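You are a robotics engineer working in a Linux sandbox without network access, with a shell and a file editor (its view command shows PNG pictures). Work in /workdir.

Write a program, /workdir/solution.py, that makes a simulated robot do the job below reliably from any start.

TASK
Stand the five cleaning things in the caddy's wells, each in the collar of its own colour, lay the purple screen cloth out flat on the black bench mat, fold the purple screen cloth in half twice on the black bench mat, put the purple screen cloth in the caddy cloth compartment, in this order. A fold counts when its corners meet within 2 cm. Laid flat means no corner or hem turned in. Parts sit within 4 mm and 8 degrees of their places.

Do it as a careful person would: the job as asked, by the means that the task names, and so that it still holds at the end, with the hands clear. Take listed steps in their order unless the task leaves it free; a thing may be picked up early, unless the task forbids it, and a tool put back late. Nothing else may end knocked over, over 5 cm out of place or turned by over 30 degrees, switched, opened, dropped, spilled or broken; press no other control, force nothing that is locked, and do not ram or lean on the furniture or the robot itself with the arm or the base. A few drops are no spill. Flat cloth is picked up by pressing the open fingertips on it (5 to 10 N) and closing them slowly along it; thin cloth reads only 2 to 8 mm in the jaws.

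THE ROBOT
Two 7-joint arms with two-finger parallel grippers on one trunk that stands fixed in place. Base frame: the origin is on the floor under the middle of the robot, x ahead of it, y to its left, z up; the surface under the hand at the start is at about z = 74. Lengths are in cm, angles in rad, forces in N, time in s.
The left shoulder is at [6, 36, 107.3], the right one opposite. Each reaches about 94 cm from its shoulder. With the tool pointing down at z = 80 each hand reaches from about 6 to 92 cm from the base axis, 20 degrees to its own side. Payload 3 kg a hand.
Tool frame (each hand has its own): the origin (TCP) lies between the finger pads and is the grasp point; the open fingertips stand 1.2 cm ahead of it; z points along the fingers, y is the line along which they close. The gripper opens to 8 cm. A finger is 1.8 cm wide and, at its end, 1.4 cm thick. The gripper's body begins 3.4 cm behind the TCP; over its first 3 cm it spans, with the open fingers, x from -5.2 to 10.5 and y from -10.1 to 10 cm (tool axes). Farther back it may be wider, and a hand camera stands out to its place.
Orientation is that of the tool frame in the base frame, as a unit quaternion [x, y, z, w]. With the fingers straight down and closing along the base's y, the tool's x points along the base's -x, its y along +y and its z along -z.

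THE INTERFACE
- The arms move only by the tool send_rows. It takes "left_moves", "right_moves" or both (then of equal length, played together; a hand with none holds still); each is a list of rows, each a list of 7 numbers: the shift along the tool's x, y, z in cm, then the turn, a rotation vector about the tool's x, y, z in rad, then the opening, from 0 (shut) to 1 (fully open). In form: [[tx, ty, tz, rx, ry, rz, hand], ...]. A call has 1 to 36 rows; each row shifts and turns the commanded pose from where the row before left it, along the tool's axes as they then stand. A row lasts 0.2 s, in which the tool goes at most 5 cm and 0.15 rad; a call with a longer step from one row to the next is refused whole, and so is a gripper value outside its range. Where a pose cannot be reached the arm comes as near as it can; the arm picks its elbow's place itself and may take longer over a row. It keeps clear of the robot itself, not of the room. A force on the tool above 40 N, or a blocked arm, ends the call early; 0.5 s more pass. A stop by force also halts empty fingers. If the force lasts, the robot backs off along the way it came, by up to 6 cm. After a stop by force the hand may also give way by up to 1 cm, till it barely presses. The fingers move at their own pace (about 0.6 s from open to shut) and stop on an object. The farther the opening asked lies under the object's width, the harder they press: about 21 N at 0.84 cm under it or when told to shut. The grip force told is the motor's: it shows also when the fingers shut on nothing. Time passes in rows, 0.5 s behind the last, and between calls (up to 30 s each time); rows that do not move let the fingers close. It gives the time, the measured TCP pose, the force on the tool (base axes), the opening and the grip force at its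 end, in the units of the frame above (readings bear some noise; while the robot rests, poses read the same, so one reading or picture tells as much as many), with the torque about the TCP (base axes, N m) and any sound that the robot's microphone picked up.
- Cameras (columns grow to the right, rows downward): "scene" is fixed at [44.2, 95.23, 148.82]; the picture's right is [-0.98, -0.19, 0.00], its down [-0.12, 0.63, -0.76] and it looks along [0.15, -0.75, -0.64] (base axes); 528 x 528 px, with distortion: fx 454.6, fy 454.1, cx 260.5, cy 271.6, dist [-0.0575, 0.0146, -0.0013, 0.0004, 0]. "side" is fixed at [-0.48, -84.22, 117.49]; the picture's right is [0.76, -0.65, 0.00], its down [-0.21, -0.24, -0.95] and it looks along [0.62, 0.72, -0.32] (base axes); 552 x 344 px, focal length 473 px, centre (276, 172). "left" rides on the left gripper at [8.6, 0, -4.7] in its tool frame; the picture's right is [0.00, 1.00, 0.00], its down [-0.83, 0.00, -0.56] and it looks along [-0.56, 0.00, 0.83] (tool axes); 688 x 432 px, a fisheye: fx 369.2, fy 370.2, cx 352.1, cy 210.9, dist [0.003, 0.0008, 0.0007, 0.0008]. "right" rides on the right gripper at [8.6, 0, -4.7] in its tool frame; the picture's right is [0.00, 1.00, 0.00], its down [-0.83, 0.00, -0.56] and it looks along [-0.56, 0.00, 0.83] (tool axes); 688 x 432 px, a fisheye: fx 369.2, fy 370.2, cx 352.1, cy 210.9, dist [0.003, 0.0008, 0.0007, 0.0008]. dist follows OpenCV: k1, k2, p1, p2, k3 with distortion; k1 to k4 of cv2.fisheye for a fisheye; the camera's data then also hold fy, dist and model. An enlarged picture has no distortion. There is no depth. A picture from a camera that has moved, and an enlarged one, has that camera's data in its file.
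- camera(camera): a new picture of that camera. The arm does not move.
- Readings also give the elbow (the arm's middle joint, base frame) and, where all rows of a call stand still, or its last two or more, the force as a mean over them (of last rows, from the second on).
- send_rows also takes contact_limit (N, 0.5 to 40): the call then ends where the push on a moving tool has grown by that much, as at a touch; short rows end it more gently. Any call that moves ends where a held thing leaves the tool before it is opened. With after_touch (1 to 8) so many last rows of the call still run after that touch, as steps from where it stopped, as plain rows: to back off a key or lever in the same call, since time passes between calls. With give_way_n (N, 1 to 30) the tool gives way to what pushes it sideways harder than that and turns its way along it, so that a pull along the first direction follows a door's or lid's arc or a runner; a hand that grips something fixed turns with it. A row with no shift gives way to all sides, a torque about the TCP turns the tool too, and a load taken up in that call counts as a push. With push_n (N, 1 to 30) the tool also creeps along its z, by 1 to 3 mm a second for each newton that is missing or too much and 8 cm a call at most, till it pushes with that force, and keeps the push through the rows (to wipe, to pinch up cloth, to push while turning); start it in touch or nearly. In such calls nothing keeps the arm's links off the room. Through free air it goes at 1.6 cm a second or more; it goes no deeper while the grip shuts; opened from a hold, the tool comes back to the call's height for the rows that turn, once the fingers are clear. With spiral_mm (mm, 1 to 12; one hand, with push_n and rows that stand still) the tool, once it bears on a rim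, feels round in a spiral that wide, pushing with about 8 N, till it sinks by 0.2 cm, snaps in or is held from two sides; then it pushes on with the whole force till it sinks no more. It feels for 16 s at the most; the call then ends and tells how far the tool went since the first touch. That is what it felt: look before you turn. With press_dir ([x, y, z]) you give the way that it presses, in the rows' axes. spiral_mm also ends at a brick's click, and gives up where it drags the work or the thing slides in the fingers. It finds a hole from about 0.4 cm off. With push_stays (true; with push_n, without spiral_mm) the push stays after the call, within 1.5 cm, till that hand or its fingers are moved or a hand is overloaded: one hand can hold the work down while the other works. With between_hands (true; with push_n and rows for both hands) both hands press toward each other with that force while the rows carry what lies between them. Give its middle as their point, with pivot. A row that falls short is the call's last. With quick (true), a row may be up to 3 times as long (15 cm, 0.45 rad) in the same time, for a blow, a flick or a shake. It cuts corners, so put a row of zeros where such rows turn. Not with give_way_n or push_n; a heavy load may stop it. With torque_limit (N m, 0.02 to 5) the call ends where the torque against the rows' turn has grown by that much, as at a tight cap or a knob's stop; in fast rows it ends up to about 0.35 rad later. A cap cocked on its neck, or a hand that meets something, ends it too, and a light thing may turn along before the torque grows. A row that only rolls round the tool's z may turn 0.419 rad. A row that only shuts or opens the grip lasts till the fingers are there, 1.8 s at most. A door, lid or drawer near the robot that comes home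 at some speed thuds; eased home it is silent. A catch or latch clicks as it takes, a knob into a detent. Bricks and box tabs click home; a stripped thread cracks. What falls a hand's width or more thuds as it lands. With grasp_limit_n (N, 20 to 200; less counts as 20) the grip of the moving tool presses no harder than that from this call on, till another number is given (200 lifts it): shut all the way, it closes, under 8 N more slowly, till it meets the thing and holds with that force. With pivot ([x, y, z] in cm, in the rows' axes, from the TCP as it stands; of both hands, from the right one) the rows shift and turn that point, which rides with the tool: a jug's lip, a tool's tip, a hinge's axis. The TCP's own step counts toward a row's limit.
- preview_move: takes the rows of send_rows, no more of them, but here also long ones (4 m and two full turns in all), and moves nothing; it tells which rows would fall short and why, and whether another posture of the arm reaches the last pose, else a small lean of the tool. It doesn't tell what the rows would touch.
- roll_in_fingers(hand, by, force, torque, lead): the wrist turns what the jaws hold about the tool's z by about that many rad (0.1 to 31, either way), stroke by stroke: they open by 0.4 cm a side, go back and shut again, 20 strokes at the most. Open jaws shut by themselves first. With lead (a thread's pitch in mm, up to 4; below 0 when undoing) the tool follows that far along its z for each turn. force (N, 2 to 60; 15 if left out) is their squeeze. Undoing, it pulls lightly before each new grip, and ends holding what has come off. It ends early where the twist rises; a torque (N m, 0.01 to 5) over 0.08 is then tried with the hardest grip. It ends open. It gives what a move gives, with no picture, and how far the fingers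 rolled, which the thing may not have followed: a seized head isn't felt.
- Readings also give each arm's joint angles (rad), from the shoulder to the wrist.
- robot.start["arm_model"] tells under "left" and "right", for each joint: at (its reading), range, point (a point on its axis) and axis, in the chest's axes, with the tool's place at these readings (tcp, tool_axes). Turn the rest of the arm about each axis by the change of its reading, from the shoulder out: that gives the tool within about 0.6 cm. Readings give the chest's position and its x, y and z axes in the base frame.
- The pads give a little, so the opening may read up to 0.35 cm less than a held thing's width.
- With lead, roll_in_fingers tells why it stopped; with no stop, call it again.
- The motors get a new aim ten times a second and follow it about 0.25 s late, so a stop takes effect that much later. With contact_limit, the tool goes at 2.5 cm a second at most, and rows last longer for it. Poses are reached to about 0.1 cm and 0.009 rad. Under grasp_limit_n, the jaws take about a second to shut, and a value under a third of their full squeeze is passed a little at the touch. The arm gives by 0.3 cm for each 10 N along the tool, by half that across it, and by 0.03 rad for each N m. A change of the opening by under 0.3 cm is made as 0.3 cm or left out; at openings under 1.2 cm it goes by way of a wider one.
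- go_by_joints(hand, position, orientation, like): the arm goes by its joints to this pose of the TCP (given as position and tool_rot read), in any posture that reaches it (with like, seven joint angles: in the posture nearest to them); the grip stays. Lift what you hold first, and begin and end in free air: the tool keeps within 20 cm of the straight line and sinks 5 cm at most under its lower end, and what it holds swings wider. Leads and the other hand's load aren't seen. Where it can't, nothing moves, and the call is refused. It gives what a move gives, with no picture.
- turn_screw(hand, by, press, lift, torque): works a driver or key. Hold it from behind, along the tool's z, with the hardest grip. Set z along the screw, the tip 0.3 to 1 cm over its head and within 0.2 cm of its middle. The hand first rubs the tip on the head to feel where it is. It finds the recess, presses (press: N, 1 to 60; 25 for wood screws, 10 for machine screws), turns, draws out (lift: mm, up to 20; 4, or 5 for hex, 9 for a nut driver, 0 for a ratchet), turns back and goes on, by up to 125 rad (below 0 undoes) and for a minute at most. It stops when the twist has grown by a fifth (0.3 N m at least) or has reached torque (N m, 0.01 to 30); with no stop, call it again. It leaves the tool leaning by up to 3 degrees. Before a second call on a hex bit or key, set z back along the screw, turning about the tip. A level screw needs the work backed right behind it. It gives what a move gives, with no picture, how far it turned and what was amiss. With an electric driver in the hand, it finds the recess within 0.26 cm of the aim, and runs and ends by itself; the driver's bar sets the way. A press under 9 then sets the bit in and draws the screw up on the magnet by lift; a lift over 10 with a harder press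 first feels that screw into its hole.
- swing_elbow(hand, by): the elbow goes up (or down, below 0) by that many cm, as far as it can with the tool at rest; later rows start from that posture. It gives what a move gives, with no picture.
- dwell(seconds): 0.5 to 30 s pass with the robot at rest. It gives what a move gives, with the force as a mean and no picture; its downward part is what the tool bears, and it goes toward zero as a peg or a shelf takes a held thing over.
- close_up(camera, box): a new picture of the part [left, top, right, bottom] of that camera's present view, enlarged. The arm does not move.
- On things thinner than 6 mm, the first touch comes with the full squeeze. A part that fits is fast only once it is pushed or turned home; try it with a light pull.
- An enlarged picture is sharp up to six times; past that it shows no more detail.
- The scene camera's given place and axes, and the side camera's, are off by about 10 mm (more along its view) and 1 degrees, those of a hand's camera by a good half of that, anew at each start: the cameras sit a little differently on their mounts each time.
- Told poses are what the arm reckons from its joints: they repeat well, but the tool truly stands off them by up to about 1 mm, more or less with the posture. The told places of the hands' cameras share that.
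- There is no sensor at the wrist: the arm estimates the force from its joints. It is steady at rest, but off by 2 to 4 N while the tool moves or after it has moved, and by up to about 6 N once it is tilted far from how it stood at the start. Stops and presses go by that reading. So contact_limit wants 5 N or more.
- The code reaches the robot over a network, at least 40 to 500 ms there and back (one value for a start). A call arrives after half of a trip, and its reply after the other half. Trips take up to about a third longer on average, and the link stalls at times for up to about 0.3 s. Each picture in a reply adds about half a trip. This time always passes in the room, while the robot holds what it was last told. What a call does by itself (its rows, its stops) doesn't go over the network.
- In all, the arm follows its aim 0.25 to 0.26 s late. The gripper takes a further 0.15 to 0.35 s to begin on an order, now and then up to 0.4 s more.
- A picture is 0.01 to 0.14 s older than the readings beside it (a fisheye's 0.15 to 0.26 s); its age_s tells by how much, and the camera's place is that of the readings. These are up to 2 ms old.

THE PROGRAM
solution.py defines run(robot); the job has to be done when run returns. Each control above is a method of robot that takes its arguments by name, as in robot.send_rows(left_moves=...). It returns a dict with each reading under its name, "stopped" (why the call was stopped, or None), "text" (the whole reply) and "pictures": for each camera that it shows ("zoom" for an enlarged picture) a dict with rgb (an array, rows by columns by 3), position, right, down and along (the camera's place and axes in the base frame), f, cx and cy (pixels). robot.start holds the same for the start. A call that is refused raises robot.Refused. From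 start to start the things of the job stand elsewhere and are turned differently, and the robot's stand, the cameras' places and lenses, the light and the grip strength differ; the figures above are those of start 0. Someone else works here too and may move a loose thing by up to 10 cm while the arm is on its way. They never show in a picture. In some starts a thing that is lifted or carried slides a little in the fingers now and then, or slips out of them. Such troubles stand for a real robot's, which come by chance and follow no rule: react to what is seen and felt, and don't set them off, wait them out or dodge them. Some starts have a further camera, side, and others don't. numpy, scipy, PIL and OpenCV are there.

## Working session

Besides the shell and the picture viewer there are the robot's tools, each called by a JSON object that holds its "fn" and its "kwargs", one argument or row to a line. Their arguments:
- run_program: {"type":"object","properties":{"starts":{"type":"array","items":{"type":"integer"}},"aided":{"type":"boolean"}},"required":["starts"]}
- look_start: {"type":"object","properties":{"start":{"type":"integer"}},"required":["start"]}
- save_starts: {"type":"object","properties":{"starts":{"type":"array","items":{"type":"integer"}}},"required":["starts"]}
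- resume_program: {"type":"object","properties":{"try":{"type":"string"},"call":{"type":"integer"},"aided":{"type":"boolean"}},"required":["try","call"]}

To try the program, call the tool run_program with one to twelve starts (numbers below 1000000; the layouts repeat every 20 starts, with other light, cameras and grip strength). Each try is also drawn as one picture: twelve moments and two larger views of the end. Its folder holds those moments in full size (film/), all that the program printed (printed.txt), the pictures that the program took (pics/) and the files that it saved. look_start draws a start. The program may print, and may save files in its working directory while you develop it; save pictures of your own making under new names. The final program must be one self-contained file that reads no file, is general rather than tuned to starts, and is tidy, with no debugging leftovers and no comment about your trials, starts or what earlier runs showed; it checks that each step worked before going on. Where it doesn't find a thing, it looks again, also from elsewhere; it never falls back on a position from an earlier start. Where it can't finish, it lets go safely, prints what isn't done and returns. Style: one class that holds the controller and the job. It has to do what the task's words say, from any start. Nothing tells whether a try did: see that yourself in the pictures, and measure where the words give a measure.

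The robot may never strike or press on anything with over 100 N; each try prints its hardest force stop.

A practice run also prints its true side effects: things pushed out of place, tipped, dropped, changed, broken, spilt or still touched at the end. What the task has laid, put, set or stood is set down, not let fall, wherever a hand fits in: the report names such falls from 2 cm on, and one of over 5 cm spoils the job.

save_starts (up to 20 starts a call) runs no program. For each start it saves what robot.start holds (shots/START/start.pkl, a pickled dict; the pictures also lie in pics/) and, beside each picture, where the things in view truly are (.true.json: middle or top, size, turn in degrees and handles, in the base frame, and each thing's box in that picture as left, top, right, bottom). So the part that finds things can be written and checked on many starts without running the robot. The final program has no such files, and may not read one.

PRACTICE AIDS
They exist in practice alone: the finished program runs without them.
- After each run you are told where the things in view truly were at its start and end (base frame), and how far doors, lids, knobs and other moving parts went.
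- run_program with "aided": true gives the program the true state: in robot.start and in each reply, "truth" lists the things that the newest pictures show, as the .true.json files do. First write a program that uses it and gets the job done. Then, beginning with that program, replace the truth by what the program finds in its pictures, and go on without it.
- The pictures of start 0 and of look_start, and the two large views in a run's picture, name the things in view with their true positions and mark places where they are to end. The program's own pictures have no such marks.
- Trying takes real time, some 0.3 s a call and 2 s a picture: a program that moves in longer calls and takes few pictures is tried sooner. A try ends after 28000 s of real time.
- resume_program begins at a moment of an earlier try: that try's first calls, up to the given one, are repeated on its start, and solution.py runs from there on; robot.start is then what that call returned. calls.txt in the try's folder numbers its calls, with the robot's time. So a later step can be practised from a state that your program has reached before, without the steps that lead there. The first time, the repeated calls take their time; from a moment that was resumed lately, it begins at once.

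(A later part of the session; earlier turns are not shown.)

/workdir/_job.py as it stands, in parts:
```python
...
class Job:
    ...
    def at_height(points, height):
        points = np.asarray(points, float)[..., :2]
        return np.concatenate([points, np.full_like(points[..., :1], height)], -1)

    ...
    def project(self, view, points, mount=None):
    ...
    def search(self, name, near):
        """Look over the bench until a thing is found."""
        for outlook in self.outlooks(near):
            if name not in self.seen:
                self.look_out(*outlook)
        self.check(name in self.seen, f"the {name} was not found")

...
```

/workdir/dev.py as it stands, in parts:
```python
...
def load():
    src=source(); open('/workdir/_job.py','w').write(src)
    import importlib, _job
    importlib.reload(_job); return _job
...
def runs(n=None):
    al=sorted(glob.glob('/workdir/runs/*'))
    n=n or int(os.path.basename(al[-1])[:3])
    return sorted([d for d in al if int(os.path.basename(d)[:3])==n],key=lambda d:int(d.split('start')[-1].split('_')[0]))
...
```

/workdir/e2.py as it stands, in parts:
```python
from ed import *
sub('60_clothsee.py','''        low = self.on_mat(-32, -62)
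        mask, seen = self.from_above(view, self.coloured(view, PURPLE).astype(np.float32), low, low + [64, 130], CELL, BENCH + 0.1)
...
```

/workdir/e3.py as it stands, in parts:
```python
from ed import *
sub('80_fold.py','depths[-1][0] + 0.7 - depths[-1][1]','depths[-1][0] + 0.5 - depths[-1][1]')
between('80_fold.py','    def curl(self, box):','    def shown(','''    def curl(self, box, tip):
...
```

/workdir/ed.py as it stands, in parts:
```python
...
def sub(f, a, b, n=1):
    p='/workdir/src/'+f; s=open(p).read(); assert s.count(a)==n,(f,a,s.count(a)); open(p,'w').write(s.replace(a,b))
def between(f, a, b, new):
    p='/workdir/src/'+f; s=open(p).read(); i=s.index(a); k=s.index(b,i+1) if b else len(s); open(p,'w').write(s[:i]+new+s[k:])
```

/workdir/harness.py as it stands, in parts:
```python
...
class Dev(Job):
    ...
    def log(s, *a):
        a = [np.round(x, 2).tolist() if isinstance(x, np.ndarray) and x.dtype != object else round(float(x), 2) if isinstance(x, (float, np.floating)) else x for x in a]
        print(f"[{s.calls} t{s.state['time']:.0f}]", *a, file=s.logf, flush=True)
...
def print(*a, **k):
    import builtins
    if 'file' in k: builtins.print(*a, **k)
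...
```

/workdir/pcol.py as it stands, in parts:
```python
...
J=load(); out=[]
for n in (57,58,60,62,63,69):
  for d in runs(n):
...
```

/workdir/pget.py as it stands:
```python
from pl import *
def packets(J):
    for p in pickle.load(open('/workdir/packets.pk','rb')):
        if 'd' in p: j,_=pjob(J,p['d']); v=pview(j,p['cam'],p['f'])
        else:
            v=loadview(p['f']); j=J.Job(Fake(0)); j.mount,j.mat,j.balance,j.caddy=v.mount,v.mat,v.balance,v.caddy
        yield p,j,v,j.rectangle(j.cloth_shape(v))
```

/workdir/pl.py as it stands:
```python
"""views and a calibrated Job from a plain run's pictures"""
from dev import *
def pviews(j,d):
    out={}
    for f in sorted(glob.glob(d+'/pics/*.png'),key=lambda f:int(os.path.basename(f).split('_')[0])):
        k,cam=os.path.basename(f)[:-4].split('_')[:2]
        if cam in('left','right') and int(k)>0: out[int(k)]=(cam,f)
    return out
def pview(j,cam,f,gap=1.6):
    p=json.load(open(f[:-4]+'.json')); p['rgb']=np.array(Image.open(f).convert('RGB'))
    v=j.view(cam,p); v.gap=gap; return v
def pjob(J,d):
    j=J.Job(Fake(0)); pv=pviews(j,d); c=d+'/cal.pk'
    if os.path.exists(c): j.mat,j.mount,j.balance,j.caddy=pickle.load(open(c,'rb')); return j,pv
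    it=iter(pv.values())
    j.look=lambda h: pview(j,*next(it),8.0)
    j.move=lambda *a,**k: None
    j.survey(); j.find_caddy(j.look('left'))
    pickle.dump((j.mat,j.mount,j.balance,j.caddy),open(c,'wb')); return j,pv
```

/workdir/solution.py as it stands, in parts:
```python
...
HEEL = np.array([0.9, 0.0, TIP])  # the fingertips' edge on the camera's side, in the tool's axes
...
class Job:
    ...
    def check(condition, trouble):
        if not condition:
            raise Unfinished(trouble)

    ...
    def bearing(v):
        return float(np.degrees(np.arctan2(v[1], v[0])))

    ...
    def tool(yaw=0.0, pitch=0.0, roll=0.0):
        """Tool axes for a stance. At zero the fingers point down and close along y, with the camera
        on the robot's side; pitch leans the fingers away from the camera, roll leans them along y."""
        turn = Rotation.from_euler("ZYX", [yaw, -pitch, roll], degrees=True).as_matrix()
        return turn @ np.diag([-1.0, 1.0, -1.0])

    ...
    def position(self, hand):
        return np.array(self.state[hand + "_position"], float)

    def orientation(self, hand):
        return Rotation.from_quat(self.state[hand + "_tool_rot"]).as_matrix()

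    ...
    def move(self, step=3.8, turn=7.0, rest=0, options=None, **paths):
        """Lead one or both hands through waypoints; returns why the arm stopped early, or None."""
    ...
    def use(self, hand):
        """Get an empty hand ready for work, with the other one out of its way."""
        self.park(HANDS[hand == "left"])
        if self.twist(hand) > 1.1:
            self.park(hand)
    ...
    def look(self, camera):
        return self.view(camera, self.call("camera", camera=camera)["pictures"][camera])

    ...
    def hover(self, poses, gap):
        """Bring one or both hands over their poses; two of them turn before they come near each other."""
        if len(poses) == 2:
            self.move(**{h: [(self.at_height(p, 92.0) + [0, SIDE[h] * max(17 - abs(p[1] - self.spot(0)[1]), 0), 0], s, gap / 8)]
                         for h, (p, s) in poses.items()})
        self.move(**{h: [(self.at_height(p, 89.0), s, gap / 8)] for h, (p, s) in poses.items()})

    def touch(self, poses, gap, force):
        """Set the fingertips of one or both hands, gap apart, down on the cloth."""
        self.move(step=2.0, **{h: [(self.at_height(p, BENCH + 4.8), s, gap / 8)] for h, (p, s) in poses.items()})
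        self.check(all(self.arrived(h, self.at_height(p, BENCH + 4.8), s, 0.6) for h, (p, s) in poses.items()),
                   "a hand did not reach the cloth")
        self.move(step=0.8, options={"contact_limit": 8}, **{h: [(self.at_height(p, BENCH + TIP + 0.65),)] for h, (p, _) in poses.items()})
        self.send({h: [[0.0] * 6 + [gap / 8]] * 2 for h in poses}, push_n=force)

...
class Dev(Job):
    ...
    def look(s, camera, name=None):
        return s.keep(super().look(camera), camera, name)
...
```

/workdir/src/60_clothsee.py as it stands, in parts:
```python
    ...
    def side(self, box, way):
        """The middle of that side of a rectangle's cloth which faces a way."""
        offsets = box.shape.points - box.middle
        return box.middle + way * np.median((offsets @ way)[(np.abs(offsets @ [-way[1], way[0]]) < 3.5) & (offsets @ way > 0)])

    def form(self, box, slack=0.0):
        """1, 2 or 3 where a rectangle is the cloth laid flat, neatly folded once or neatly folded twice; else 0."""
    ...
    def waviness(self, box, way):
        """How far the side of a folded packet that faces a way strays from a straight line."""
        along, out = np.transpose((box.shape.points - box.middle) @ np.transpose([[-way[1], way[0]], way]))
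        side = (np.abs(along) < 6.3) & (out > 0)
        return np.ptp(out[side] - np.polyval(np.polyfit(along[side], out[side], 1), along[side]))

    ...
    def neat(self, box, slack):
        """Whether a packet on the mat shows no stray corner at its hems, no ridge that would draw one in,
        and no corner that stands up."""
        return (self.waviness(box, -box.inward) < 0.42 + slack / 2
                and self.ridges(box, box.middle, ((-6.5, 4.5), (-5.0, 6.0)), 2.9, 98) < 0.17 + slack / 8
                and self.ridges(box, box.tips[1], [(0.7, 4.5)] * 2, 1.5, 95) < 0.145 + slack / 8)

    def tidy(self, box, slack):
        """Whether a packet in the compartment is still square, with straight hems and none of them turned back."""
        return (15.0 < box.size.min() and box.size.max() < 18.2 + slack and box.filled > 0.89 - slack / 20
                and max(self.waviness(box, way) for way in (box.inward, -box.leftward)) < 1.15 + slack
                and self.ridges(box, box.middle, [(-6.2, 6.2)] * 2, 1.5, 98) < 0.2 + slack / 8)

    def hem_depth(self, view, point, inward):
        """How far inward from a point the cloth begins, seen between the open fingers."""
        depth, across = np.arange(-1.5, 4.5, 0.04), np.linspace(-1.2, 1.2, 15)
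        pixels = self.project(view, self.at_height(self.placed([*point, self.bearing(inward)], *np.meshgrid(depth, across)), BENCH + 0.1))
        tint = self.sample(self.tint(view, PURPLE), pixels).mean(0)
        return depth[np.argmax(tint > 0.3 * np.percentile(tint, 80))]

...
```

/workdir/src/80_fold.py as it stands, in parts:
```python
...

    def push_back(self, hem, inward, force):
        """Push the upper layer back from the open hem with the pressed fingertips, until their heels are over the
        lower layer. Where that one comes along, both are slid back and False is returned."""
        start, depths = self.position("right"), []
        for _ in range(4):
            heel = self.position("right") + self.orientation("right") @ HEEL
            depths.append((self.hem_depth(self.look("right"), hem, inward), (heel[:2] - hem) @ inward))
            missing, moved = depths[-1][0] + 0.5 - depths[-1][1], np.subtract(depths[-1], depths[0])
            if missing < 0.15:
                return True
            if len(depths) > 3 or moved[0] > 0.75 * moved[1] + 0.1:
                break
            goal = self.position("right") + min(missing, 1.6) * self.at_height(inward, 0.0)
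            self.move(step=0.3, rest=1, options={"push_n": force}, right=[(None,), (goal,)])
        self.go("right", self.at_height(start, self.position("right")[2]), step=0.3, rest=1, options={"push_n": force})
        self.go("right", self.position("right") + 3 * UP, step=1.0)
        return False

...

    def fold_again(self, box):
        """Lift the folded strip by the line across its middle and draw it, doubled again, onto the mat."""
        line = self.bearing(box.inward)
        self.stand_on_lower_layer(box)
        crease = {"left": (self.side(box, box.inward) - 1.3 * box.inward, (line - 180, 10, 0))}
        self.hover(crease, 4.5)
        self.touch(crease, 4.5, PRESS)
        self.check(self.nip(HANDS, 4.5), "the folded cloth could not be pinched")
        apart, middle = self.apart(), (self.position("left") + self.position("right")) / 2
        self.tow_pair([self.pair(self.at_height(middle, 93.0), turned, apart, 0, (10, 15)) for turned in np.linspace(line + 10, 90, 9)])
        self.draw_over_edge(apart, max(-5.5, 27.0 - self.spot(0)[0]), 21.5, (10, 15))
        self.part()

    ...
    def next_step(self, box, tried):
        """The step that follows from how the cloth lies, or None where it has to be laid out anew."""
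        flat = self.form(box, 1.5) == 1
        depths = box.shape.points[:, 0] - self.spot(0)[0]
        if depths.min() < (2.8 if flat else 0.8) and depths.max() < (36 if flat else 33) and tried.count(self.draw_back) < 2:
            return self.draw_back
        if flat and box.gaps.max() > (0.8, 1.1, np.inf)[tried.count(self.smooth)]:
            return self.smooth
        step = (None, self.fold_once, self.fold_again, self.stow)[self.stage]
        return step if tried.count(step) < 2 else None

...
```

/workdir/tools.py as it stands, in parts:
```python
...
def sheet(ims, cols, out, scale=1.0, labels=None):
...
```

```bash
cd /workdir && sh(){ awk -F'[][ ]' -v a=$2 -v b=$3 '$2>=a && $2<=b' runs/071_start$1/log.txt | cut -c1-230; echo; }; sh 447 109 165; sh 451 132 174; sh 451 325 380; sh 444 109 150; sh 448 193 221
```

```text
[109 t273] BOX 2 at [55.4, -2.0] size [16.4, 32.2] fill 0.96 gaps [0.5, 0.5, 0.3, 0.4] | open 0.5 top 74.7 d [0.2, 0.4, 31.3, 31.3, 31.4, 31.4] z 74.3
[109 t273]   LAY4 strip (0.3 0.0 0.2) (0.1 31.3 0.0) (0.0 31.4 0.1) max 31.4
[114 t280]   HEM 0.1 heel -0.92
[114 t280]   LAY4 push (0.3 0.0 0.2) (0.1 31.3 0.0) (0.0 31.4 0.1) max 31.4
[116 t283]   HEM 0.22 heel 0.6
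[116 t283]   LAY4 push (0.3 0.4 0.3) (0.1 31.3 0.0) (0.0 31.1 0.0) max 31.3
[116 t283]   PUSH_BACK True
[117 t286]   LAY4 rocked (0.3 0.4 0.3) (0.1 31.3 0.0) (0.0 31.1 0.0) max 31.3
[125 t313] FORCED missed pinch
[125 t313] TROUBLE the folded cloth could not be pinched
[130 t324] BOX 2 at [55.3, -2.0] size [16.2, 31.4] fill 0.97 gaps [0.6, 0.8, 0.2, 0.2] | open 0.5 top 75.5 d [0.3, 0.7, 29.7, 29.8, 29.9, 30.0] z 74.3
[130 t324]   LAY4 strip (0.7 -0.1 0.2) (0.5 29.7 0.0) (0.7 29.9 0.0) max 30.0
[135 t331]   HEM 0.82 heel -0.91
[135 t331]   LAY4 push (0.7 -0.1 0.2) (0.5 29.7 0.0) (0.7 29.9 0.0) max 30.0
[137 t334]   HEM 1.86 heel 0.66
[137 t334]   LAY4 push (0.7 -0.1 0.2) (0.5 29.5 0.0) (0.6 29.7 0.0) max 29.8
[139 t336]   HEM 2.94 heel 2.26
[139 t336]   LAY4 push (0.8 0.1 0.1) (0.5 28.6 0.0) (0.6 28.8 0.0) max 28.8
[141 t339]   HEM -1.5 heel 3.49
[141 t339]   LAY4 push (0.8 0.3 0.1) (0.6 28.0 0.0) (0.7 28.1 0.0) max 28.1
[141 t339]   PUSH_BACK True
[142 t342]   LAY4 rocked (0.8 0.3 0.1) (0.6 28.0 0.0) (0.7 28.1 0.0) max 28.1
[148 t364] pinch ok l 0.19 29.0 r 0.21 29.4
[148 t364] TROUBLE the hands would have met
[150 t367] NOTE ['right hand out of reach, approached as far as the arm can: row 2 (row 2: the arm would meet the other arm; short by 1.0 cm and 0.0 rad)']
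[151 t368] NOTE ['right hand out of reach, approached as far as the arm can: row 1 (row 1: the arm would meet the other arm; short by 1.8 cm and 0.0 rad)']
[152 t369] NOTE ['right hand out of reach, approached as far as the arm can: row 1 (row 1: the arm would meet the other arm; short by 2.1 cm and 0.0 rad)']
[153 t370] NOTE ['right hand out of reach, approached as far as the arm can: row 1 (row 1: the arm would meet the other arm; short by 3.2 cm and 0.0 rad)']
[154 t372] NOTE ['right hand out of reach, approached as far as the arm can: row 2 (row 2: the arm would meet the other arm; short by 1.3 cm and 0.0 rad)']
[155 t372] NOTE ['right hand out of reach, approached as far as the arm can: row 1 (row 1: the arm would meet the other arm; short by 2.2 cm and 0.0 rad)']
[156 t374] NOTE ['right hand out of reach, approached as far as the arm can: row 1 (row 1: the arm would meet the other arm; short by 3.2 cm and 0.0 rad)']
[159 t378] STOP stopped in row 2 (left hand): the arm was blocked (arm near the other arm); the commanded pose is now the measured one
[159 t378] NOTE ['left hand out of reach, approached as far as the arm can: row 1 (row 1: the arm would meet the other arm; short by 2.5 cm and 0.0 rad)', 'right hand out of reach, approached as far as the arm can: row 1 (row 1: t
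[163 t389] BOX 0 at [56.2, -2.1] size [16.4, 29.2] fill 0.87 gaps [0.6, 1.3, 0.4, 0.2] | open 0.42 top 77.4 d [0.4, 1.1, 25.7, 26.1, 26.3, 26.7] z 74.2
[163 t389]   best ([47.0, -14.3], 1.8, 0.12, 'err', 0.5) 4

[132 t292] BOX 2 at [55.3, -1.8] size [16.5, 31.4] fill 0.95 gaps [0.5, 0.7, 0.3, 0.2] | open 0.5 top 75.7 d [0.3, 0.4, 29.9, 30.1, 30.1, 30.3] z 74.4
[132 t292]   LAY4 strip (0.3 0.2 0.1) (-0.3 30.1 0.1) (-0.2 30.3 0.3) max 30.3
[137 t299]   HEM 0.54 heel -0.98
[137 t299]   LAY4 push (0.3 0.2 0.1) (-0.3 30.1 0.1) (-0.2 30.3 0.3) max 30.3
[139 t301]   HEM 1.98 heel 0.61
[139 t301]   LAY4 push (0.3 0.2 0.1) (-0.3 29.9 0.1) (-0.3 30.1 0.3) max 30.1
[141 t304]   PUSH_BACK False
[145 t308]   HEM 0.82 heel -0.54
[145 t308]   LAY4 push (0.3 0.2 0.1) (-0.3 30.2 0.1) (-0.2 30.5 0.3) max 30.5
[147 t310]   HEM 1.14 heel 1.08
[147 t310]   LAY4 push (0.3 0.3 0.1) (-0.3 30.2 0.1) (-0.3 30.3 0.3) max 30.3
[149 t311]   HEM 1.5 heel 1.59
[149 t311]   LAY4 push (0.3 0.2 0.1) (-0.3 30.1 0.1) (-0.3 30.0 0.3) max 30.1
[151 t313]   HEM 1.62 heel 2.0
[151 t313]   LAY4 push (0.3 0.2 0.1) (-0.3 30.0 0.1) (-0.3 29.8 0.3) max 30.0
[151 t313]   PUSH_BACK True
[152 t315]   LAY4 rocked (0.3 0.2 0.1) (-0.3 30.0 0.1) (-0.3 29.8 0.2) max 30.0
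[158 t335] pinch ok l 0.2 10.5 r 0.25 22.1
[162 t352]   LAY4 held (4.0 -0.5 0.1) (-0.4 0.1 0.2) (0.0 -0.3 0.4) max 4.4
[162 t352]    widths 0.2 0.25 9.7 21.9
[167 t359] FOLD_AGAIN done
[172 t371] BOX 3 at [55.6, -2.2] size [16.8, 16.2] fill 0.93 gaps [0.3, 0.6, 1.6, 0.8] | open 0.25 top 76.7 d [0.5, 0.5, 0.7, 4.0, 4.0, 4.5] z 74.6
[172 t371]   LAY4 box (4.0 -0.5 0.1) (-0.5 0.1 0.2) (0.0 -0.3 0.4) max 4.5
[172 t371]   neat True 0.29

[325 t767] BOX 2 at [55.4, -2.1] size [16.4, 32.6] fill 0.96 gaps [0.3, 0.4, 0.2, 0.4] | open 0.51 top 74.9 d [0.4, 1.4, 30.4, 30.8, 31.6, 32.0] z 74.9
[325 t767]   LAY4 strip (0.1 -0.4 0.0) (0.1 31.6 0.3) (0.5 30.4 0.8) max 32.0
[330 t773]   HEM 0.22 heel -0.89
[330 t773]   LAY4 push (0.1 -0.4 0.0) (0.1 31.6 0.3) (0.5 30.4 0.8) max 32.0
[332 t776]   HEM 0.3 heel 0.68
[332 t776]   LAY4 push (0.0 0.0 0.0) (0.1 31.5 0.4) (0.7 30.0 0.9) max 31.5
[332 t776]   PUSH_BACK True
[333 t778]   LAY4 rocked (0.0 0.0 0.0) (0.1 31.5 0.4) (0.7 30.0 0.9) max 31.5
[338 t791] STOP stopped in row 10 (right hand): the held thing left the tool; the commanded pose is now the measured one
[341 t798] FORCED missed pinch
[341 t798] TROUBLE the folded cloth could not be pinched
[346 t809] BOX 2 at [55.3, -1.9] size [16.3, 31.2] fill 0.95 gaps [0.4, 0.6, 0.2, 0.3] | open 0.48 top 75.9 d [0.5, 1.4, 27.7, 28.2, 28.8, 29.3] z 74.9
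[346 t809]   LAY4 strip (0.1 -0.5 0.0) (0.3 28.8 0.4) (1.0 27.7 0.8) max 29.3
[351 t815]   HEM 0.86 heel -0.86
[351 t815]   LAY4 push (0.1 -0.5 0.0) (0.3 28.8 0.4) (1.0 27.7 0.8) max 29.3
[353 t817]   HEM 2.26 heel 0.7
[353 t817]   LAY4 push (0.1 -0.4 0.0) (0.2 28.6 0.3) (1.1 27.4 0.8) max 29.0
[355 t820]   PUSH_BACK False
[359 t824]   HEM 1.06 heel -0.54
[359 t824]   LAY4 push (0.2 -0.4 0.0) (0.3 28.8 0.5) (1.0 27.6 0.8) max 29.2
[361 t826]   HEM 2.34 heel 1.0
[361 t826]   LAY4 push (0.1 -0.3 0.0) (0.2 28.4 0.3) (1.0 27.3 0.8) max 28.7
[363 t829]   PUSH_BACK False
[367 t833]   HEM 0.54 heel -0.05
[367 t833]   LAY4 push (0.2 -0.5 0.0) (0.3 28.9 0.5) (1.0 27.8 0.8) max 29.4
[369 t835]   HEM 1.34 heel 1.0
[369 t835]   LAY4 push (0.1 -0.4 0.0) (0.2 28.9 0.4) (1.0 27.7 0.9) max 29.3
[371 t836]   HEM 1.94 heel 1.81
[371 t836]   LAY4 push (0.1 -0.3 0.0) (0.2 28.7 0.5) (1.2 27.4 0.9) max 29.0
[373 t838]   HEM 2.5 heel 2.43
[373 t838]   LAY4 push (0.0 -0.2 0.0) (0.1 28.5 0.4) (1.1 27.0 0.9) max 28.7
[375 t842]   PUSH_BACK False
[378 t846] BOX 2 at [55.4, -2.2] size [16.4, 31.6] fill 0.95 gaps [0.4, 0.6, 0.3, 0.5] | open 0.5 top 76.0 d [0.3, 1.4, 28.1, 28.4, 29.3, 29.6] z 74.8
[378 t846]   best ([47.1, -16.7], 1.2, 0.13, 'err', 0.3) 4

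[109 t261] BOX 2 at [55.4, -2.0] size [16.7, 32.0] fill 0.95 gaps [0.5, 0.5, 0.4, 0.2] | open 0.5 top 74.8 d [0.1, 0.4, 31.4, 31.4, 31.7, 31.7] z 74.2
[109 t261]   LAY4 strip (0.3 0.3 0.1) (0.2 31.7 0.0) (0.2 31.7 0.1) max 31.7
[114 t269]   HEM -0.06 heel -0.92
[114 t269]   LAY4 push (0.3 0.3 0.1) (0.2 31.7 0.0) (0.2 31.7 0.1) max 31.7
[116 t271]   HEM 0.62 heel 0.31
[116 t271]   LAY4 push (0.2 0.5 0.1) (0.2 31.2 0.0) (0.2 31.2 0.1) max 31.2
[118 t272]   HEM 0.94 heel 1.16
[118 t272]   LAY4 push (0.3 0.7 0.1) (0.3 30.7 0.0) (0.3 30.7 0.1) max 30.7
[120 t274]   HEM 1.14 heel 1.42
[120 t274]   LAY4 push (0.3 0.8 0.1) (0.4 30.5 0.0) (0.4 30.5 0.1) max 30.5
[122 t277]   PUSH_BACK False
[126 t281]   HEM -0.54 heel -0.48
[126 t281]   LAY4 push (0.2 0.6 0.1) (1.5 31.6 0.0) (1.4 31.6 0.1) max 31.6
[128 t282]   HEM -0.54 heel -0.1
[128 t282]   LAY4 push (0.2 0.6 0.1) (1.5 31.5 0.0) (1.4 31.6 0.1) max 31.6
[128 t282]   PUSH_BACK True
[129 t285]   LAY4 rocked (0.2 0.6 0.1) (1.5 31.5 0.0) (1.4 31.6 0.1) max 31.6
[134 t299] STOP stopped in row 10 (left hand): the held thing left the tool; the commanded pose is now the measured one
[136 t303] pinch ok l 0.22 36.6 r 0.26 36.8
[139 t319]   LAY4 held (0.9 0.3 0.0) (1.8 -1.3 0.1) (0.1 -1.0 0.0) max 2.2
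[139 t319]    widths 0.22 0.26 37.0 37.2
[144 t326] FOLD_AGAIN done
[148 t336] BOX 3 at [55.7, -2.1] size [16.3, 17.2] fill 0.93 gaps [1.1, 0.4, 0.4, 0.5] | open 0.27 top 76.0 d [1.0, 1.1, 1.5, 1.5, 1.7, 2.2] z 74.2
[148 t336]   LAY4 box (1.1 0.3 0.0) (1.8 -1.3 0.1) (0.3 -1.0 0.0) max 2.2
[148 t336]   neat True 0.15

[193 t519] BOX 2 at [51.5, -1.9] size [16.4, 32.6] fill 0.95 gaps [0.5, 0.7, 0.3, 0.1] | open 0.51 top 74.8 d [0.5, 0.7, 30.6, 31.1, 31.3, 31.8] z 74.3
[193 t519]   LAY4 strip (0.1 0.5 0.1) (0.0 31.1 0.0) (-0.1 31.8 0.2) max 31.8
[198 t528]   HEM -0.02 heel -0.88
[198 t528]   LAY4 push (0.1 0.5 0.1) (0.0 31.1 0.0) (-0.1 31.8 0.2) max 31.8
[200 t531]   HEM -0.02 heel 0.45
[200 t531]   LAY4 push (0.1 0.5 0.1) (0.0 31.1 0.0) (-0.1 31.7 0.1) max 31.7
[200 t531]   PUSH_BACK True
[201 t534]   LAY4 rocked (0.1 0.5 0.1) (0.0 31.1 0.0) (-0.1 31.6 0.1) max 31.6
[207 t560] pinch ok l 0.27 29.8 r 0.2 29.9
[210 t578]   LAY4 held (2.4 -2.3 0.4) (-1.3 3.4 -0.2) (2.7 -3.3 0.1) max 7.8
[210 t578]    widths 0.24 0.2 30.3 30.1
[216 t589] FOLD_AGAIN done
[219 t598] BOX 0 at [49.2, -0.8] size [19.5, 18.3] fill 0.83 gaps [2.0, 2.6, 0.5, 0.7] | open 0.3 top 75.8 d [1.1, 3.3, 3.6, 4.3, 6.8, 7.8] z 74.7
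[219 t598]   best ([58.8, -9.4], 1.2, 0.1, 'err', 15.5) 4
```

```bash
cd /workdir && sh(){ awk -F'[][ ]' -v a=$2 -v b=$3 '$2>=a && $2<=b' runs/071_start$1/log.txt | cut -c1-200; echo; }; sh 441 210 292; sh 453 92 162; grep -h -B3 "FORCED packet" runs/071_*/log.txt | grep -E "LAY4|FORCED" | cut -c1-110
```

```text
[210 t548] BOX 3 at [61.0, -1.5] size [16.6, 16.4] fill 0.96 gaps [0.2, 0.3, 0.4, 0.3] | open 0.26 top 75.4 d [0.1, 0.1, 0.2, 1.1, 1.1, 1.1] z 74.4
[210 t548]   LAY4 box (1.0 0.4 -0.1) (0.0 -0.1 0.1) (0.1 -0.1 0.2) max 1.1
[210 t548]   neat True 0.17
[215 t559] FORCED packet rejection 0.22
[215 t559]   best ([52.9, -9.5], 0.8, 0.1, 'err', 0.1) 4
[223 t578] pinch ok r 0.21 35.2
[228 t594]   trailing [59.4, -6.8] 90 3.5 dist 37.4 err 2.8
[236 t611] pinch FAILED l 0.0 27.4
[240 t617] TROUBLE the cloth's corner was not where it had been seen
[246 t632] BOX 0 at [62.7, -25.9] size [17.1, 39.1] fill 0.62 gaps [0.5, 0.0, 1.1, 1.2] | open 0.43 top 77.4 d [10.0, 14.3, 17.3, 21.9, 27.3, 37.6] z 74.5
[246 t632]   best ([64.3, -45.9], 2.1, 0.13, 'err', 0.8) 5
[253 t652] pinch ok r 0.15 35.5
[259 t670]   trailing [53.6, -7.7] 90 3.5 dist 37.4 err 3.0
[266 t686] pinch FAILED l 0.0 26.8
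[270 t692] TROUBLE the cloth's corner was not where it had been seen
[276 t708] BOX 0 at [61.4, -26.1] size [15.6, 39.4] fill 0.61 gaps [0.8, 0.1, 0.7, 1.3] | open 0.4 top 77.5 d [8.6, 16.5, 20.0, 20.7, 29.1, 38.0] z 74.8
[276 t708]   best None 3
[284 t731] pinch FAILED r 0.0 26.9
[286 t736] TROUBLE the cloth could not be taken up
[289 t739] BOX 0 at [61.6, -26.1] size [15.9, 39.2] fill 0.62 gaps [1.0, 0.5, 0.7, 0.9] | open 0.4 top 77.6 d [8.9, 17.6, 19.4, 20.7, 28.0, 37.8] z 75.3
[289 t739]   best None 4

[92 t226] BOX 0 at [60.4, -4.0] size [32.2, 31.9] fill 0.94 gaps [0.7, 1.6, 0.4, 0.1] | open 0.97 top 74.7 d [29.5, 30.5, 31.0, 31.6, 42.2, 44.5] z 74.5
[95 t238] SMOOTH done
[101 t244] BOX 0 at [60.5, -4.1] size [32.0, 31.9] fill 0.94 gaps [0.8, 1.8, 0.4, 0.2] | open 0.97 top 74.7 d [29.6, 30.4, 31.0, 31.6, 42.2, 44.5] z 74.5
[110 t277] SMOOTH done
[116 t283] BOX 0 at [60.5, -4.0] size [32.0, 31.9] fill 0.94 gaps [0.7, 1.8, 0.4, 0.1] | open 0.97 top 74.7 d [29.7, 30.4, 31.1, 31.6, 42.3, 44.5] z 74.5
[116 t283]   best ([67.4, -24.7], 0.5, 0.06, 'err', 0.4) 3
[123 t301] pinch ok r 0.22 7.9
[127 t313] NOTE ['left hand out of reach, approached as far as the arm can: row 6 (row 6: the arm would meet the other arm; short by 1.8 cm and 0.0 rad)']
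[127 t313] TROUBLE a hand did not reach the cloth
[141 t338] BOX 0 at [60.4, -3.9] size [32.2, 31.8] fill 0.94 gaps [0.6, 1.7, 0.4, 0.2] | open 0.97 top 75.3 d [29.7, 30.7, 31.0, 31.5, 42.6, 44.4] z 74.5
[144 t350] SMOOTH done
[150 t356] BOX 0 at [60.4, -3.8] size [32.0, 31.9] fill 0.95 gaps [0.7, 1.9, 0.5, 0.1] | open 0.97 top 75.3 d [29.8, 30.8, 31.0, 31.5, 42.6, 44.5] z 74.5
[153 t368] SMOOTH done
[159 t374] BOX 0 at [60.5, -3.9] size [32.0, 31.9] fill 0.95 gaps [0.6, 1.9, 0.4, 0.1] | open 0.97 top 75.3 d [29.8, 30.8, 31.0, 31.5, 42.6, 44.5] z 74.5
[159 t374]   best ([67.3, -24.8], 0.9, 0.06, 'err', 0.4) 3

[135 t314]   LAY4 box (0.7 0.2 -0.1) (0.2 -0.1 0.0) (0.1 -0.3 0.1) max 0.8
[140 t323] FORCED packet rejection 0.29
[323 t771]   LAY4 box (0.8 0.7 0.0) (-0.1 0.1 0.0) (0.0 0.6 0.3) max 1.1
[327 t778] FORCED packet rejection 0.23
[210 t548]   LAY4 box (1.0 0.4 -0.1) (0.0 -0.1 0.1) (0.1 -0.1 0.2) max 1.1
[215 t559] FORCED packet rejection 0.22
[148 t336]   LAY4 box (1.1 0.3 0.0) (1.8 -1.3 0.1) (0.3 -1.0 0.0) max 2.2
[152 t344] FORCED packet rejection -0.09
[313 t789]   LAY4 box (1.1 -0.1 0.0) (0.1 -0.3 0.1) (0.3 0.3 0.3) max 1.1
[317 t797] FORCED packet rejection 0.12
[132 t325]   LAY4 box (0.4 1.0 -0.3) (-0.4 0.5 0.4) (-0.2 0.4 0.4) max 1.2
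[135 t332] FORCED packet rejection 0.16
[265 t666]   LAY4 box (0.4 -0.2 -0.3) (-0.2 0.5 -0.1) (0.1 0.8 0.0) max 1.1
[270 t675] FORCED packet rejection 0.18
[172 t371]   LAY4 box (4.0 -0.5 0.1) (-0.5 0.1 0.2) (0.0 -0.3 0.4) max 4.5
[176 t380] FORCED packet rejection 0.05
[342 t844]   LAY4 box (0.7 0.0 0.0) (0.2 -0.3 0.2) (0.6 0.2 0.6) max 0.9
[347 t853] FORCED packet rejection 0.0
[156 t370]   LAY4 box (0.8 0.6 -0.2) (0.0 0.0 0.1) (0.2 -0.1 0.1) max 1.0
[161 t379] FORCED packet rejection 0.12
[148 t338]   LAY4 box (0.7 0.8 -0.2) (0.1 0.2 0.1) (0.1 0.1 0.2) max 1.1
[153 t347] FORCED packet rejection 0.21
[300 t700]   LAY4 box (1.3 -1.2 0.0) (-0.1 -0.7 0.0) (1.2 -0.9 0.1) max 1.8
[305 t709] FORCED packet rejection 0.0
[252 t628]   LAY4 box (0.9 0.4 0.0) (-0.1 0.3 0.1) (0.3 0.4 0.7) max 1.0
[257 t637] FORCED packet rejection 0.11
```

```bash
cd /workdir && cat > pb.py <<'E'
import re,sys,dev
rows=[]
for n in map(int,sys.argv[1:]):
  for d in dev.runs(n):
    try: L=open(d+'/log.txt').read().split('\n')
    except Exception: continue
    cur=None; missed=False
    for l in L:
        x=l.split('] ',1)[-1].strip()
        if x.startswith('LAY done'): missed=False
        if x.startswith('LAY4 strip'): cur=dict(tag=f"{n}/{d.split('start')[-1]}/{l[1:].split()[0]}",hem=[[]],pb=[],strip=x[11:],missed=missed,done=False,neat=None,form=None,spread=None); rows.append(cur)
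        if cur is None: continue
        if x.startswith('HEM'): cur['hem'][-1].append((float(x.split()[1]),float(x.split()[3])))
        if x.startswith('PUSH_BACK'): cur['pb'].append(x.endswith('True')); cur['hem'].append([])
        if x.startswith('TROUBLE') and not cur['done']: missed=True; cur['trouble']=x[8:]; cur=None; continue
        if x.startswith('FOLD_AGAIN'): cur['done']=True
        if x.startswith('BOX') and cur['done']:
            if cur['form'] is None:
                cur['form']=x[4]; g=re.search(r' d \[(.*?)\]',x); cur['spread']=g and float(g[1].split(', ')[-1]); cur['size']=re.search(r'size (\[.*?\])',x)[1]
            else:
                g=re.search(r' d \[(.*?)\]',x); at=eval(re.search(r'at (\[.*?\])',x)[1])
                if at[1]>25 and g: cur['end']=float(g[1].split(', ')[-1]); cur=None; continue
        if x.startswith('neat') and cur['neat'] is None: cur['neat']='True' in x
for r in sorted(rows,key=lambda r:(r['missed'],len(r['pb']),len(r['hem'][0]))):
    if r.get('trouble','').startswith('the folded') or not r['pb']: continue
    print(r['tag'],'M' if r['missed'] else '',' / '.join(' '.join('%.1f:%.1f'%h for h in hs) for hs in r['hem'] if hs),'=>',r['form'],r['neat'],r['spread'],r.get('end',''),r.get('trouble',''))
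E
python3 pb.py 63 66 67 69 71
```

```text
63/401/118  0.1:-0.9 0.1:0.6 => 3 True 1.2 1.0 
63/402/118  -0.0:-1.0 0.1:0.4 => 3 True 1.9 1.6 
63/410/174  -0.1:-0.9 0.1:0.4 => 3 True 1.7 1.5 
63/412/113  -0.0:-0.8 -0.1:0.4 => 3 True 1.0 1.1 
63/413/107  -0.0:-0.9 -0.0:0.4 => 3 True 1.3 1.4 
69/430/107  0.1:-0.9 0.1:0.7 => 3 True 1.0 0.9 
71/440/109  -0.1:-0.9 0.0:0.4 => 3 True 0.8  
71/448/193  -0.0:-0.9 -0.0:0.5 => 0 None 7.8  
71/450/107  0.1:-0.8 0.0:0.5 => 3 True 1.2  
71/450/351  0.0:-0.9 0.1:0.5 => None None None  
71/453/315  -0.1:-0.9 -0.0:0.5 => 3 True 0.9  
71/456/123  0.1:-0.9 0.1:0.5 => 3 True 1.1  
63/403/112  -0.1:-1.0 0.2:0.4 0.3:0.7 => 3 True 1.1 0.7 
63/405/108  0.0:-0.9 0.2:0.5 0.3:0.7 => 3 True 0.9 1.3 
63/407/110  0.1:-0.9 0.2:0.5 0.3:0.7 => 3 True 1.5 1.4 
63/409/111  0.1:-0.9 0.2:0.5 0.2:0.8 => 3 True 1.1 0.8 
63/414/168  0.2:-0.9 0.4:0.7 0.4:0.8 => 3 True 1.0 0.7 
69/420/109  -0.1:-0.9 0.0:0.6 0.1:0.7 => 3 True 1.6 1.3 
69/421/109  0.2:-0.8 0.7:0.6 0.8:1.4 => 3 True 1.5 0.9 
69/423/108  -0.1:-1.0 0.1:0.5 0.1:0.8 => 3 True 1.1 4.4 
69/424/151  -0.1:-0.8 0.5:0.6 0.5:1.2 => 3 True 1.1 0.9 
69/434/113  0.3:-1.0 0.6:0.6 0.7:1.2 => 3 True 1.2 0.5 
69/439/145  -0.1:-0.9 -0.1:0.5 -0.0:0.7 => 3 True 1.6 1.5 
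71/441/182  0.2:-0.9 0.3:0.7 0.3:0.8 => 3 True 1.1  
71/447/285  0.1:-0.9 0.1:0.5 0.1:0.6 => 3 True 1.1  
63/404/138  0.1:-0.9 0.5:0.5 0.7:1.0 0.8:1.2 => 3 True 1.3 1.1 
69/427/109  0.1:-0.9 0.3:0.6 0.4:0.9 0.4:1.1 => 3 True 1.4 1.2 
63/400/146  0.3:-0.9 0.6:0.7 1.1:1.0 1.7:1.7 / -0.7:-0.5 -0.7:-0.3 => 3 True 1.0 0.8 
69/425/108  0.2:-0.9 0.5:0.7 0.8:1.2 1.1:1.5 / -1.0:-0.6 -1.0:-0.3 => 3 False 0.8  
69/425/297  0.2:-0.9 0.5:0.7 0.9:1.2 1.5:1.7 / -0.8:-0.6 -0.8:-0.1 => None None None  
69/429/118  0.2:-1.0 0.5:0.6 0.9:1.3 1.0:1.6 / -0.8:-0.6 -0.9:-0.1 => 3 True 2.2 2.1 
71/444/109  -0.1:-0.9 0.6:0.3 0.9:1.2 1.1:1.4 / -0.5:-0.5 -0.5:-0.1 => 3 True 2.2  
71/454/119  0.1:-0.9 0.3:0.5 0.5:0.8 0.7:1.0 / -0.4:-0.6 -0.3:0.1 => 3 True 1.0  
71/459/214  0.2:-0.9 0.4:0.7 0.8:0.9 1.1:1.2 / -0.1:-0.6 -0.2:0.4 => 3 True 1.0  
71/450/238 M 0.1:-1.0 0.4:0.6 0.5:1.0 => 3 True 1.1  
71/456/271 M 0.7:-1.0 1.0:0.6 0.9:1.4 => 3 True 1.8  
71/447/130 M 0.8:-0.9 1.9:0.7 2.9:2.3 -1.5:3.5 => None None None  the hands would have met
71/451/132 M 0.5:-1.0 2.0:0.6 / 0.8:-0.5 1.1:1.1 1.5:1.6 1.6:2.0 => 3 True 4.5  
71/440/284 M 0.7:-0.9 1.4:0.7 2.4:1.9 3.0:3.0 / -0.2:-0.6 -0.3:0.3 => 3 True 1.1  
71/451/346 M 0.9:-0.9 2.3:0.7 / 1.1:-0.5 2.3:1.0 / 0.5:-0.1 1.3:1.0 1.9:1.8 2.5:2.4 => None None None  
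```

```bash
cd /workdir && sed -i 's/(57,58,60,62,63,69)/(57,58,60,62,63,66,67,69,71)/' pcol.py && python3 pcol.py 64 68 70 && cat > pm.py <<'E'
from pget import *
from tools import sheet
J=load(); R=[]; ims=[];labs=[]
for p,j,v,b in packets(J):
    if p['stowed'] or v.camera!='right': continue
    ok=j.form(b,0)==3 and j.neat(b,0)
    if not ok: continue
    w=[j.waviness(b,x) for x in (-b.inward,-b.leftward)]
    R.append((p['spread'],p['tag'],b.size,b.filled,b.gaps,w,p['dz']))
    if p['spread']>1.75:
        h=11; g=np.stack(np.meshgrid(np.linspace(h,-h,260),np.linspace(h,-h,260),indexing='ij'),-1)+b.middle
        u=j.project(v,j.at_height(g,74.1)).astype(np.float32).reshape(260,260,2)
        ims.append(np.clip(cv2.remap(v.rgb,u[...,0],u[...,1],cv2.INTER_CUBIC)*1.3,0,255).astype(np.uint8)); labs.append(p['tag']+' %.1f'%p['spread'])
R.sort(key=lambda r:-r[0])
for r in R[:16]: print('%.1f'%r[0],r[1],np.round(r[2],1),'%.3f'%r[3],np.round(r[4],1),np.round(r[5],2),'dz %.1f'%r[6])
S=np.array([[*r[2],r[2].sum(),r[3],*r[4],*r[5]] for r in R[16:]]); print(len(S)); print(np.percentile(S,[5,50,90,95,100],axis=0).round(2))
sheet(ims,7,'v/a.png',1,labs)
E
python3 pm.py; for f in runs/071_*/log.txt; do echo -n "$(echo $f | cut -c15-17): "; grep -E "PUSH_BACK|LAY4 strip" $f | awk '{printf "%s", ($3=="LAY4")?" |":substr($4,1,1)}'; echo; done
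```

```text
334
4.5 71/451/172r [16.8 16.2] 0.926 [0.3 0.6 1.6 0.8] [0.29 0.47] dz 0.4
2.5 60/286/222r [16.4 16.7] 0.927 [0.7 0.7 0.4 0.2] [0.18 0.41] dz 0.3
2.3 58/160/348r [16.6 16.4] 0.924 [0.5 0.4 1.5 1. ] [0.22 0.37] dz 1.0
2.2 71/444/148r [16.3 17.2] 0.926 [1.1 0.4 0.4 0.5] [0.15 0.32] dz 0.1
2.1 58/175/289r [16.6 16.7] 0.927 [0.2 0.4 1.4 0.3] [0.33 0.25] dz 0.5
1.9 63/402/143r [16.7 16.1] 0.945 [0.2 0.4 1.3 0.4] [0.21 0.25] dz 0.6
1.8 58/173/499r [16.8 16.5] 0.944 [0.5 0.3 0.5 0.7] [0.2  0.33] dz 0.8
1.8 71/456/300r [16.8 16. ] 0.961 [0.2 0.6 1.7 0.9] [0.31 0.17] dz 0.1
1.7 57/120/523r [16.5 16. ] 0.943 [0.3 0.2 1.3 0.7] [0.24 0.19] dz 0.6
1.7 58/167/286r [16.  16.8] 0.931 [0.3 0.6 1.2 0.9] [0.34 0.24] dz 0.4
1.7 58/179/546r [16.2 16.4] 0.932 [0.3 0.7 1.6 0.6] [0.39 0.4 ] dz 1.4
1.7 63/410/200r [16.9 16.4] 0.936 [0.3 0.5 1.5 0.3] [0.2  0.14] dz 1.1
1.6 69/420/138r [16.7 16.8] 0.918 [0.6 0.6 1.4 0.2] [0.15 0.21] dz 0.2
1.6 69/439/172r [16.9 16.9] 0.915 [0.7 0.5 1.2 0.4] [0.19 0.28] dz 0.4
1.5 63/407/137r [16.6 16.6] 0.945 [0.3 0.3 1.5 0.3] [0.17 0.18] dz 0.5
1.5 69/421/136r [16.8 16.4] 0.924 [0.3 0.4 1.2 0.4] [0.2 0.2] dz 0.2
82
[[1.627e+01 1.620e+01 3.260e+01 9.200e-01 1.200e-01 2.400e-01 3.400e-01
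  2.200e-01 2.000e-02 0.000e+00]
 [1.660e+01 1.641e+01 3.300e+01 9.500e-01 2.900e-01 3.900e-01 1.220e+00
  3.900e-01 1.900e-01 2.000e-01]
 [1.678e+01 1.669e+01 3.334e+01 9.600e-01 4.300e-01 5.200e-01 1.720e+00
  6.400e-01 2.500e-01 2.800e-01]
 [1.684e+01 1.671e+01 3.339e+01 9.600e-01 5.500e-01 5.800e-01 1.810e+00
  8.600e-01 2.700e-01 2.900e-01]
 [1.702e+01 1.734e+01 3.389e+01 9.700e-01 8.800e-01 7.400e-01 2.160e+00
  1.020e+00 3.200e-01 3.900e-01]]
440:  |T |T |FT
441:  |T |T
443: 
444:  |FT |T |
447:  |T |T |T
448:  |T
450:  |T |T |T |T
451:  |T |FT |T |FFF
453:  |T |T
454:  |FT |T |
456:  |T |T |T
459:  |T |FT
```

View /workdir/v/a.png

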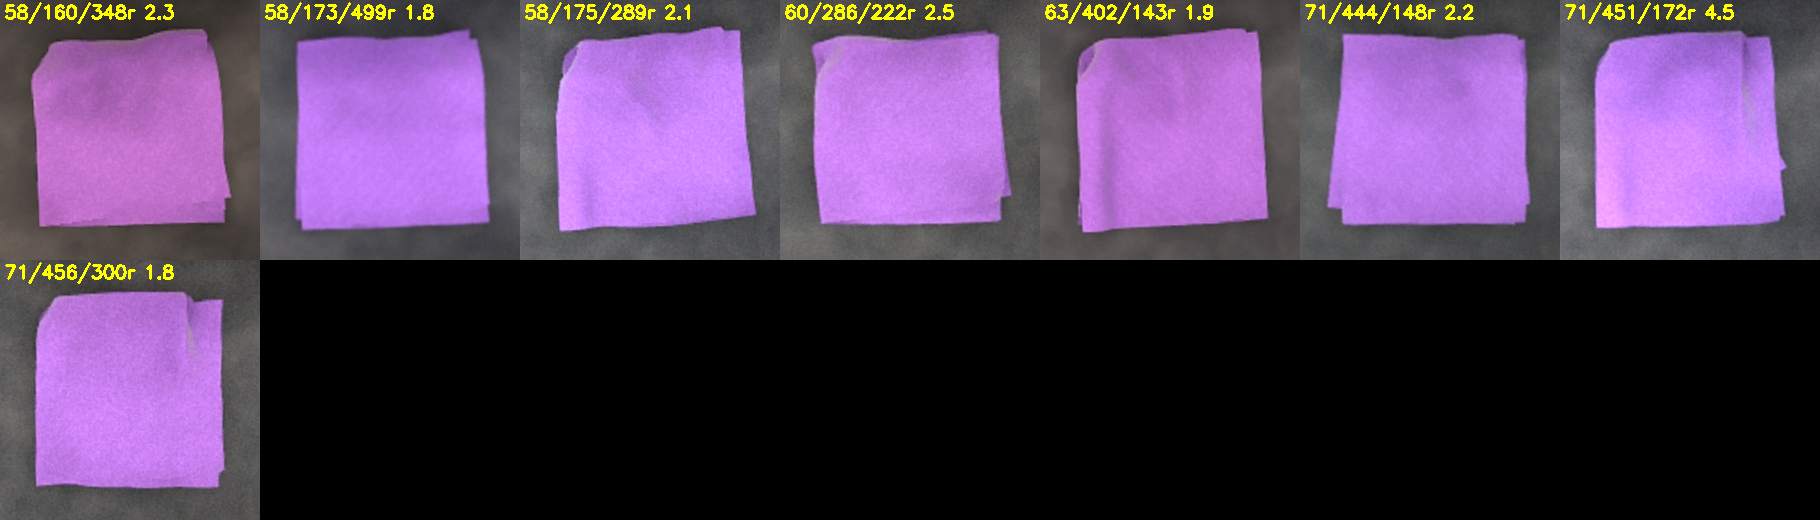

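```bash
cd /workdir && python3 - <<'E'
from ed import *
between('80_fold.py','    def push_back(','    def fold_again(','''    def push_back(self, hem, inward):
        """Push the upper layer back from the open hem with the pressed fingertips until their heels are over the
        lower layer, which must not come along. Returns the middle between the heels."""
        for pushes in range(4):
            heel = self.position("right") + self.orientation("right") @ HEEL
            lower = self.hem_depth(self.look("right"), hem, inward)
            missing = lower + 0.5 - (heel[:2] - hem) @ inward
            if missing < 0.15 + self.slack / 2:
                break
            self.check(pushes < 3 and lower < 1.3, "the lower layer could not be bared")
            goal = self.position("right") + min(missing, 1.6) * self.at_height(inward, 0.0)
            self.move(step=0.3, rest=1, options={"push_n": 5}, right=[(None,), (goal,)])
        return heel

    def stand_on_lower_layer(self, box):
        """Rock the right hand's fingertips onto the lower hem of the folded cloth, as a pinch holds only the layer
        that it stands on; the upper one then rides on it."""
        hem, line = self.side(box, -box.inward), self.bearing(box.inward)
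        poses = {"right": (hem + 0.05 * box.inward, (line, -2.5, 0))}
        self.use("right")
        self.hover(poses, 4.5)
        self.touch(poses, 4.5, 5)
        heel = self.push_back(hem, box.inward)
        self.move(turn=3.0, rest=2, options={"push_n": 5},
                  right=[(heel - self.tool(line, pitch) @ HEEL, (line, pitch, 0)) for pitch in (6, 12, 18)])

''')
sub('80_fold.py','''        """The step that follows from how the cloth lies, or None where it has to be laid out anew."""''',
'''        """The step that follows from how the cloth lies, or None where it has to be laid out anew. The second fold
        gets one try only, since a ruck left in the strip would shift its inner layers unseen."""''')
sub('80_fold.py','''        return step if tried.count(step) < 2 else None''','''        return step if tried.count(step) < (1 if step == self.fold_again else 2) else None''')
sub('60_clothsee.py','''        return (self.waviness(box, -box.inward) < 0.42 + slack / 2
''','''        return (max(self.waviness(box, -way) for way in (box.inward, box.leftward)) < 0.36 + slack / 2
''')
E
python3 plain.py && cat > pm2.py <<'E'
from pget import *
J=load(); out=[]; n=0
for p,j,v,b in packets(J):
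    if p['stowed']:
        if p['spread']>2 and j.tidy(b,0): print('stowed bad accepted',p['tag'],round(p['spread'],1))
        continue
    sl=0 if v.camera=='right' else 0.15
    if j.form(b,sl)!=3: continue
    n+=1
    w=[j.waviness(b,x) for x in (-b.inward,-b.leftward)]
    if max(w)>0.36+sl/2 and w[0]<0.42+sl/2: out.append((p['tag'],round(p['spread'],1),np.round(w,2).tolist()))
print(n,*out,sep='\n')
E
python3 pm2.py; python3 -m pyflakes solution.py 2>&1 | head; awk 'length>150' solution.py | wc -l; wc -l solution.py
```

```text
stowed bad accepted 58/175/309l 2.5
stowed bad accepted 58/179/563l 2.4
stowed bad accepted 60/286/240l 2.9
stowed bad accepted 60/296/164l 2.5
stowed bad accepted 69/427/188l 2.3
stowed bad accepted 69/429/179l 2.1
stowed bad accepted 69/429/183l 2.1
198
('58/160/348r', np.float64(2.3), [0.22, 0.37])
('58/179/546r', np.float64(1.7), [0.39, 0.4])
('60/286/222r', np.float64(2.5), [0.18, 0.41])
('60/286/228l', np.float64(2.5), [0.18, 0.57])
('69/434/142r', np.float64(1.2), [0.18, 0.39])
('71/451/172r', np.float64(4.5), [0.29, 0.47])
python3.13: No module named pyflakes
0
1659 solution.py
```

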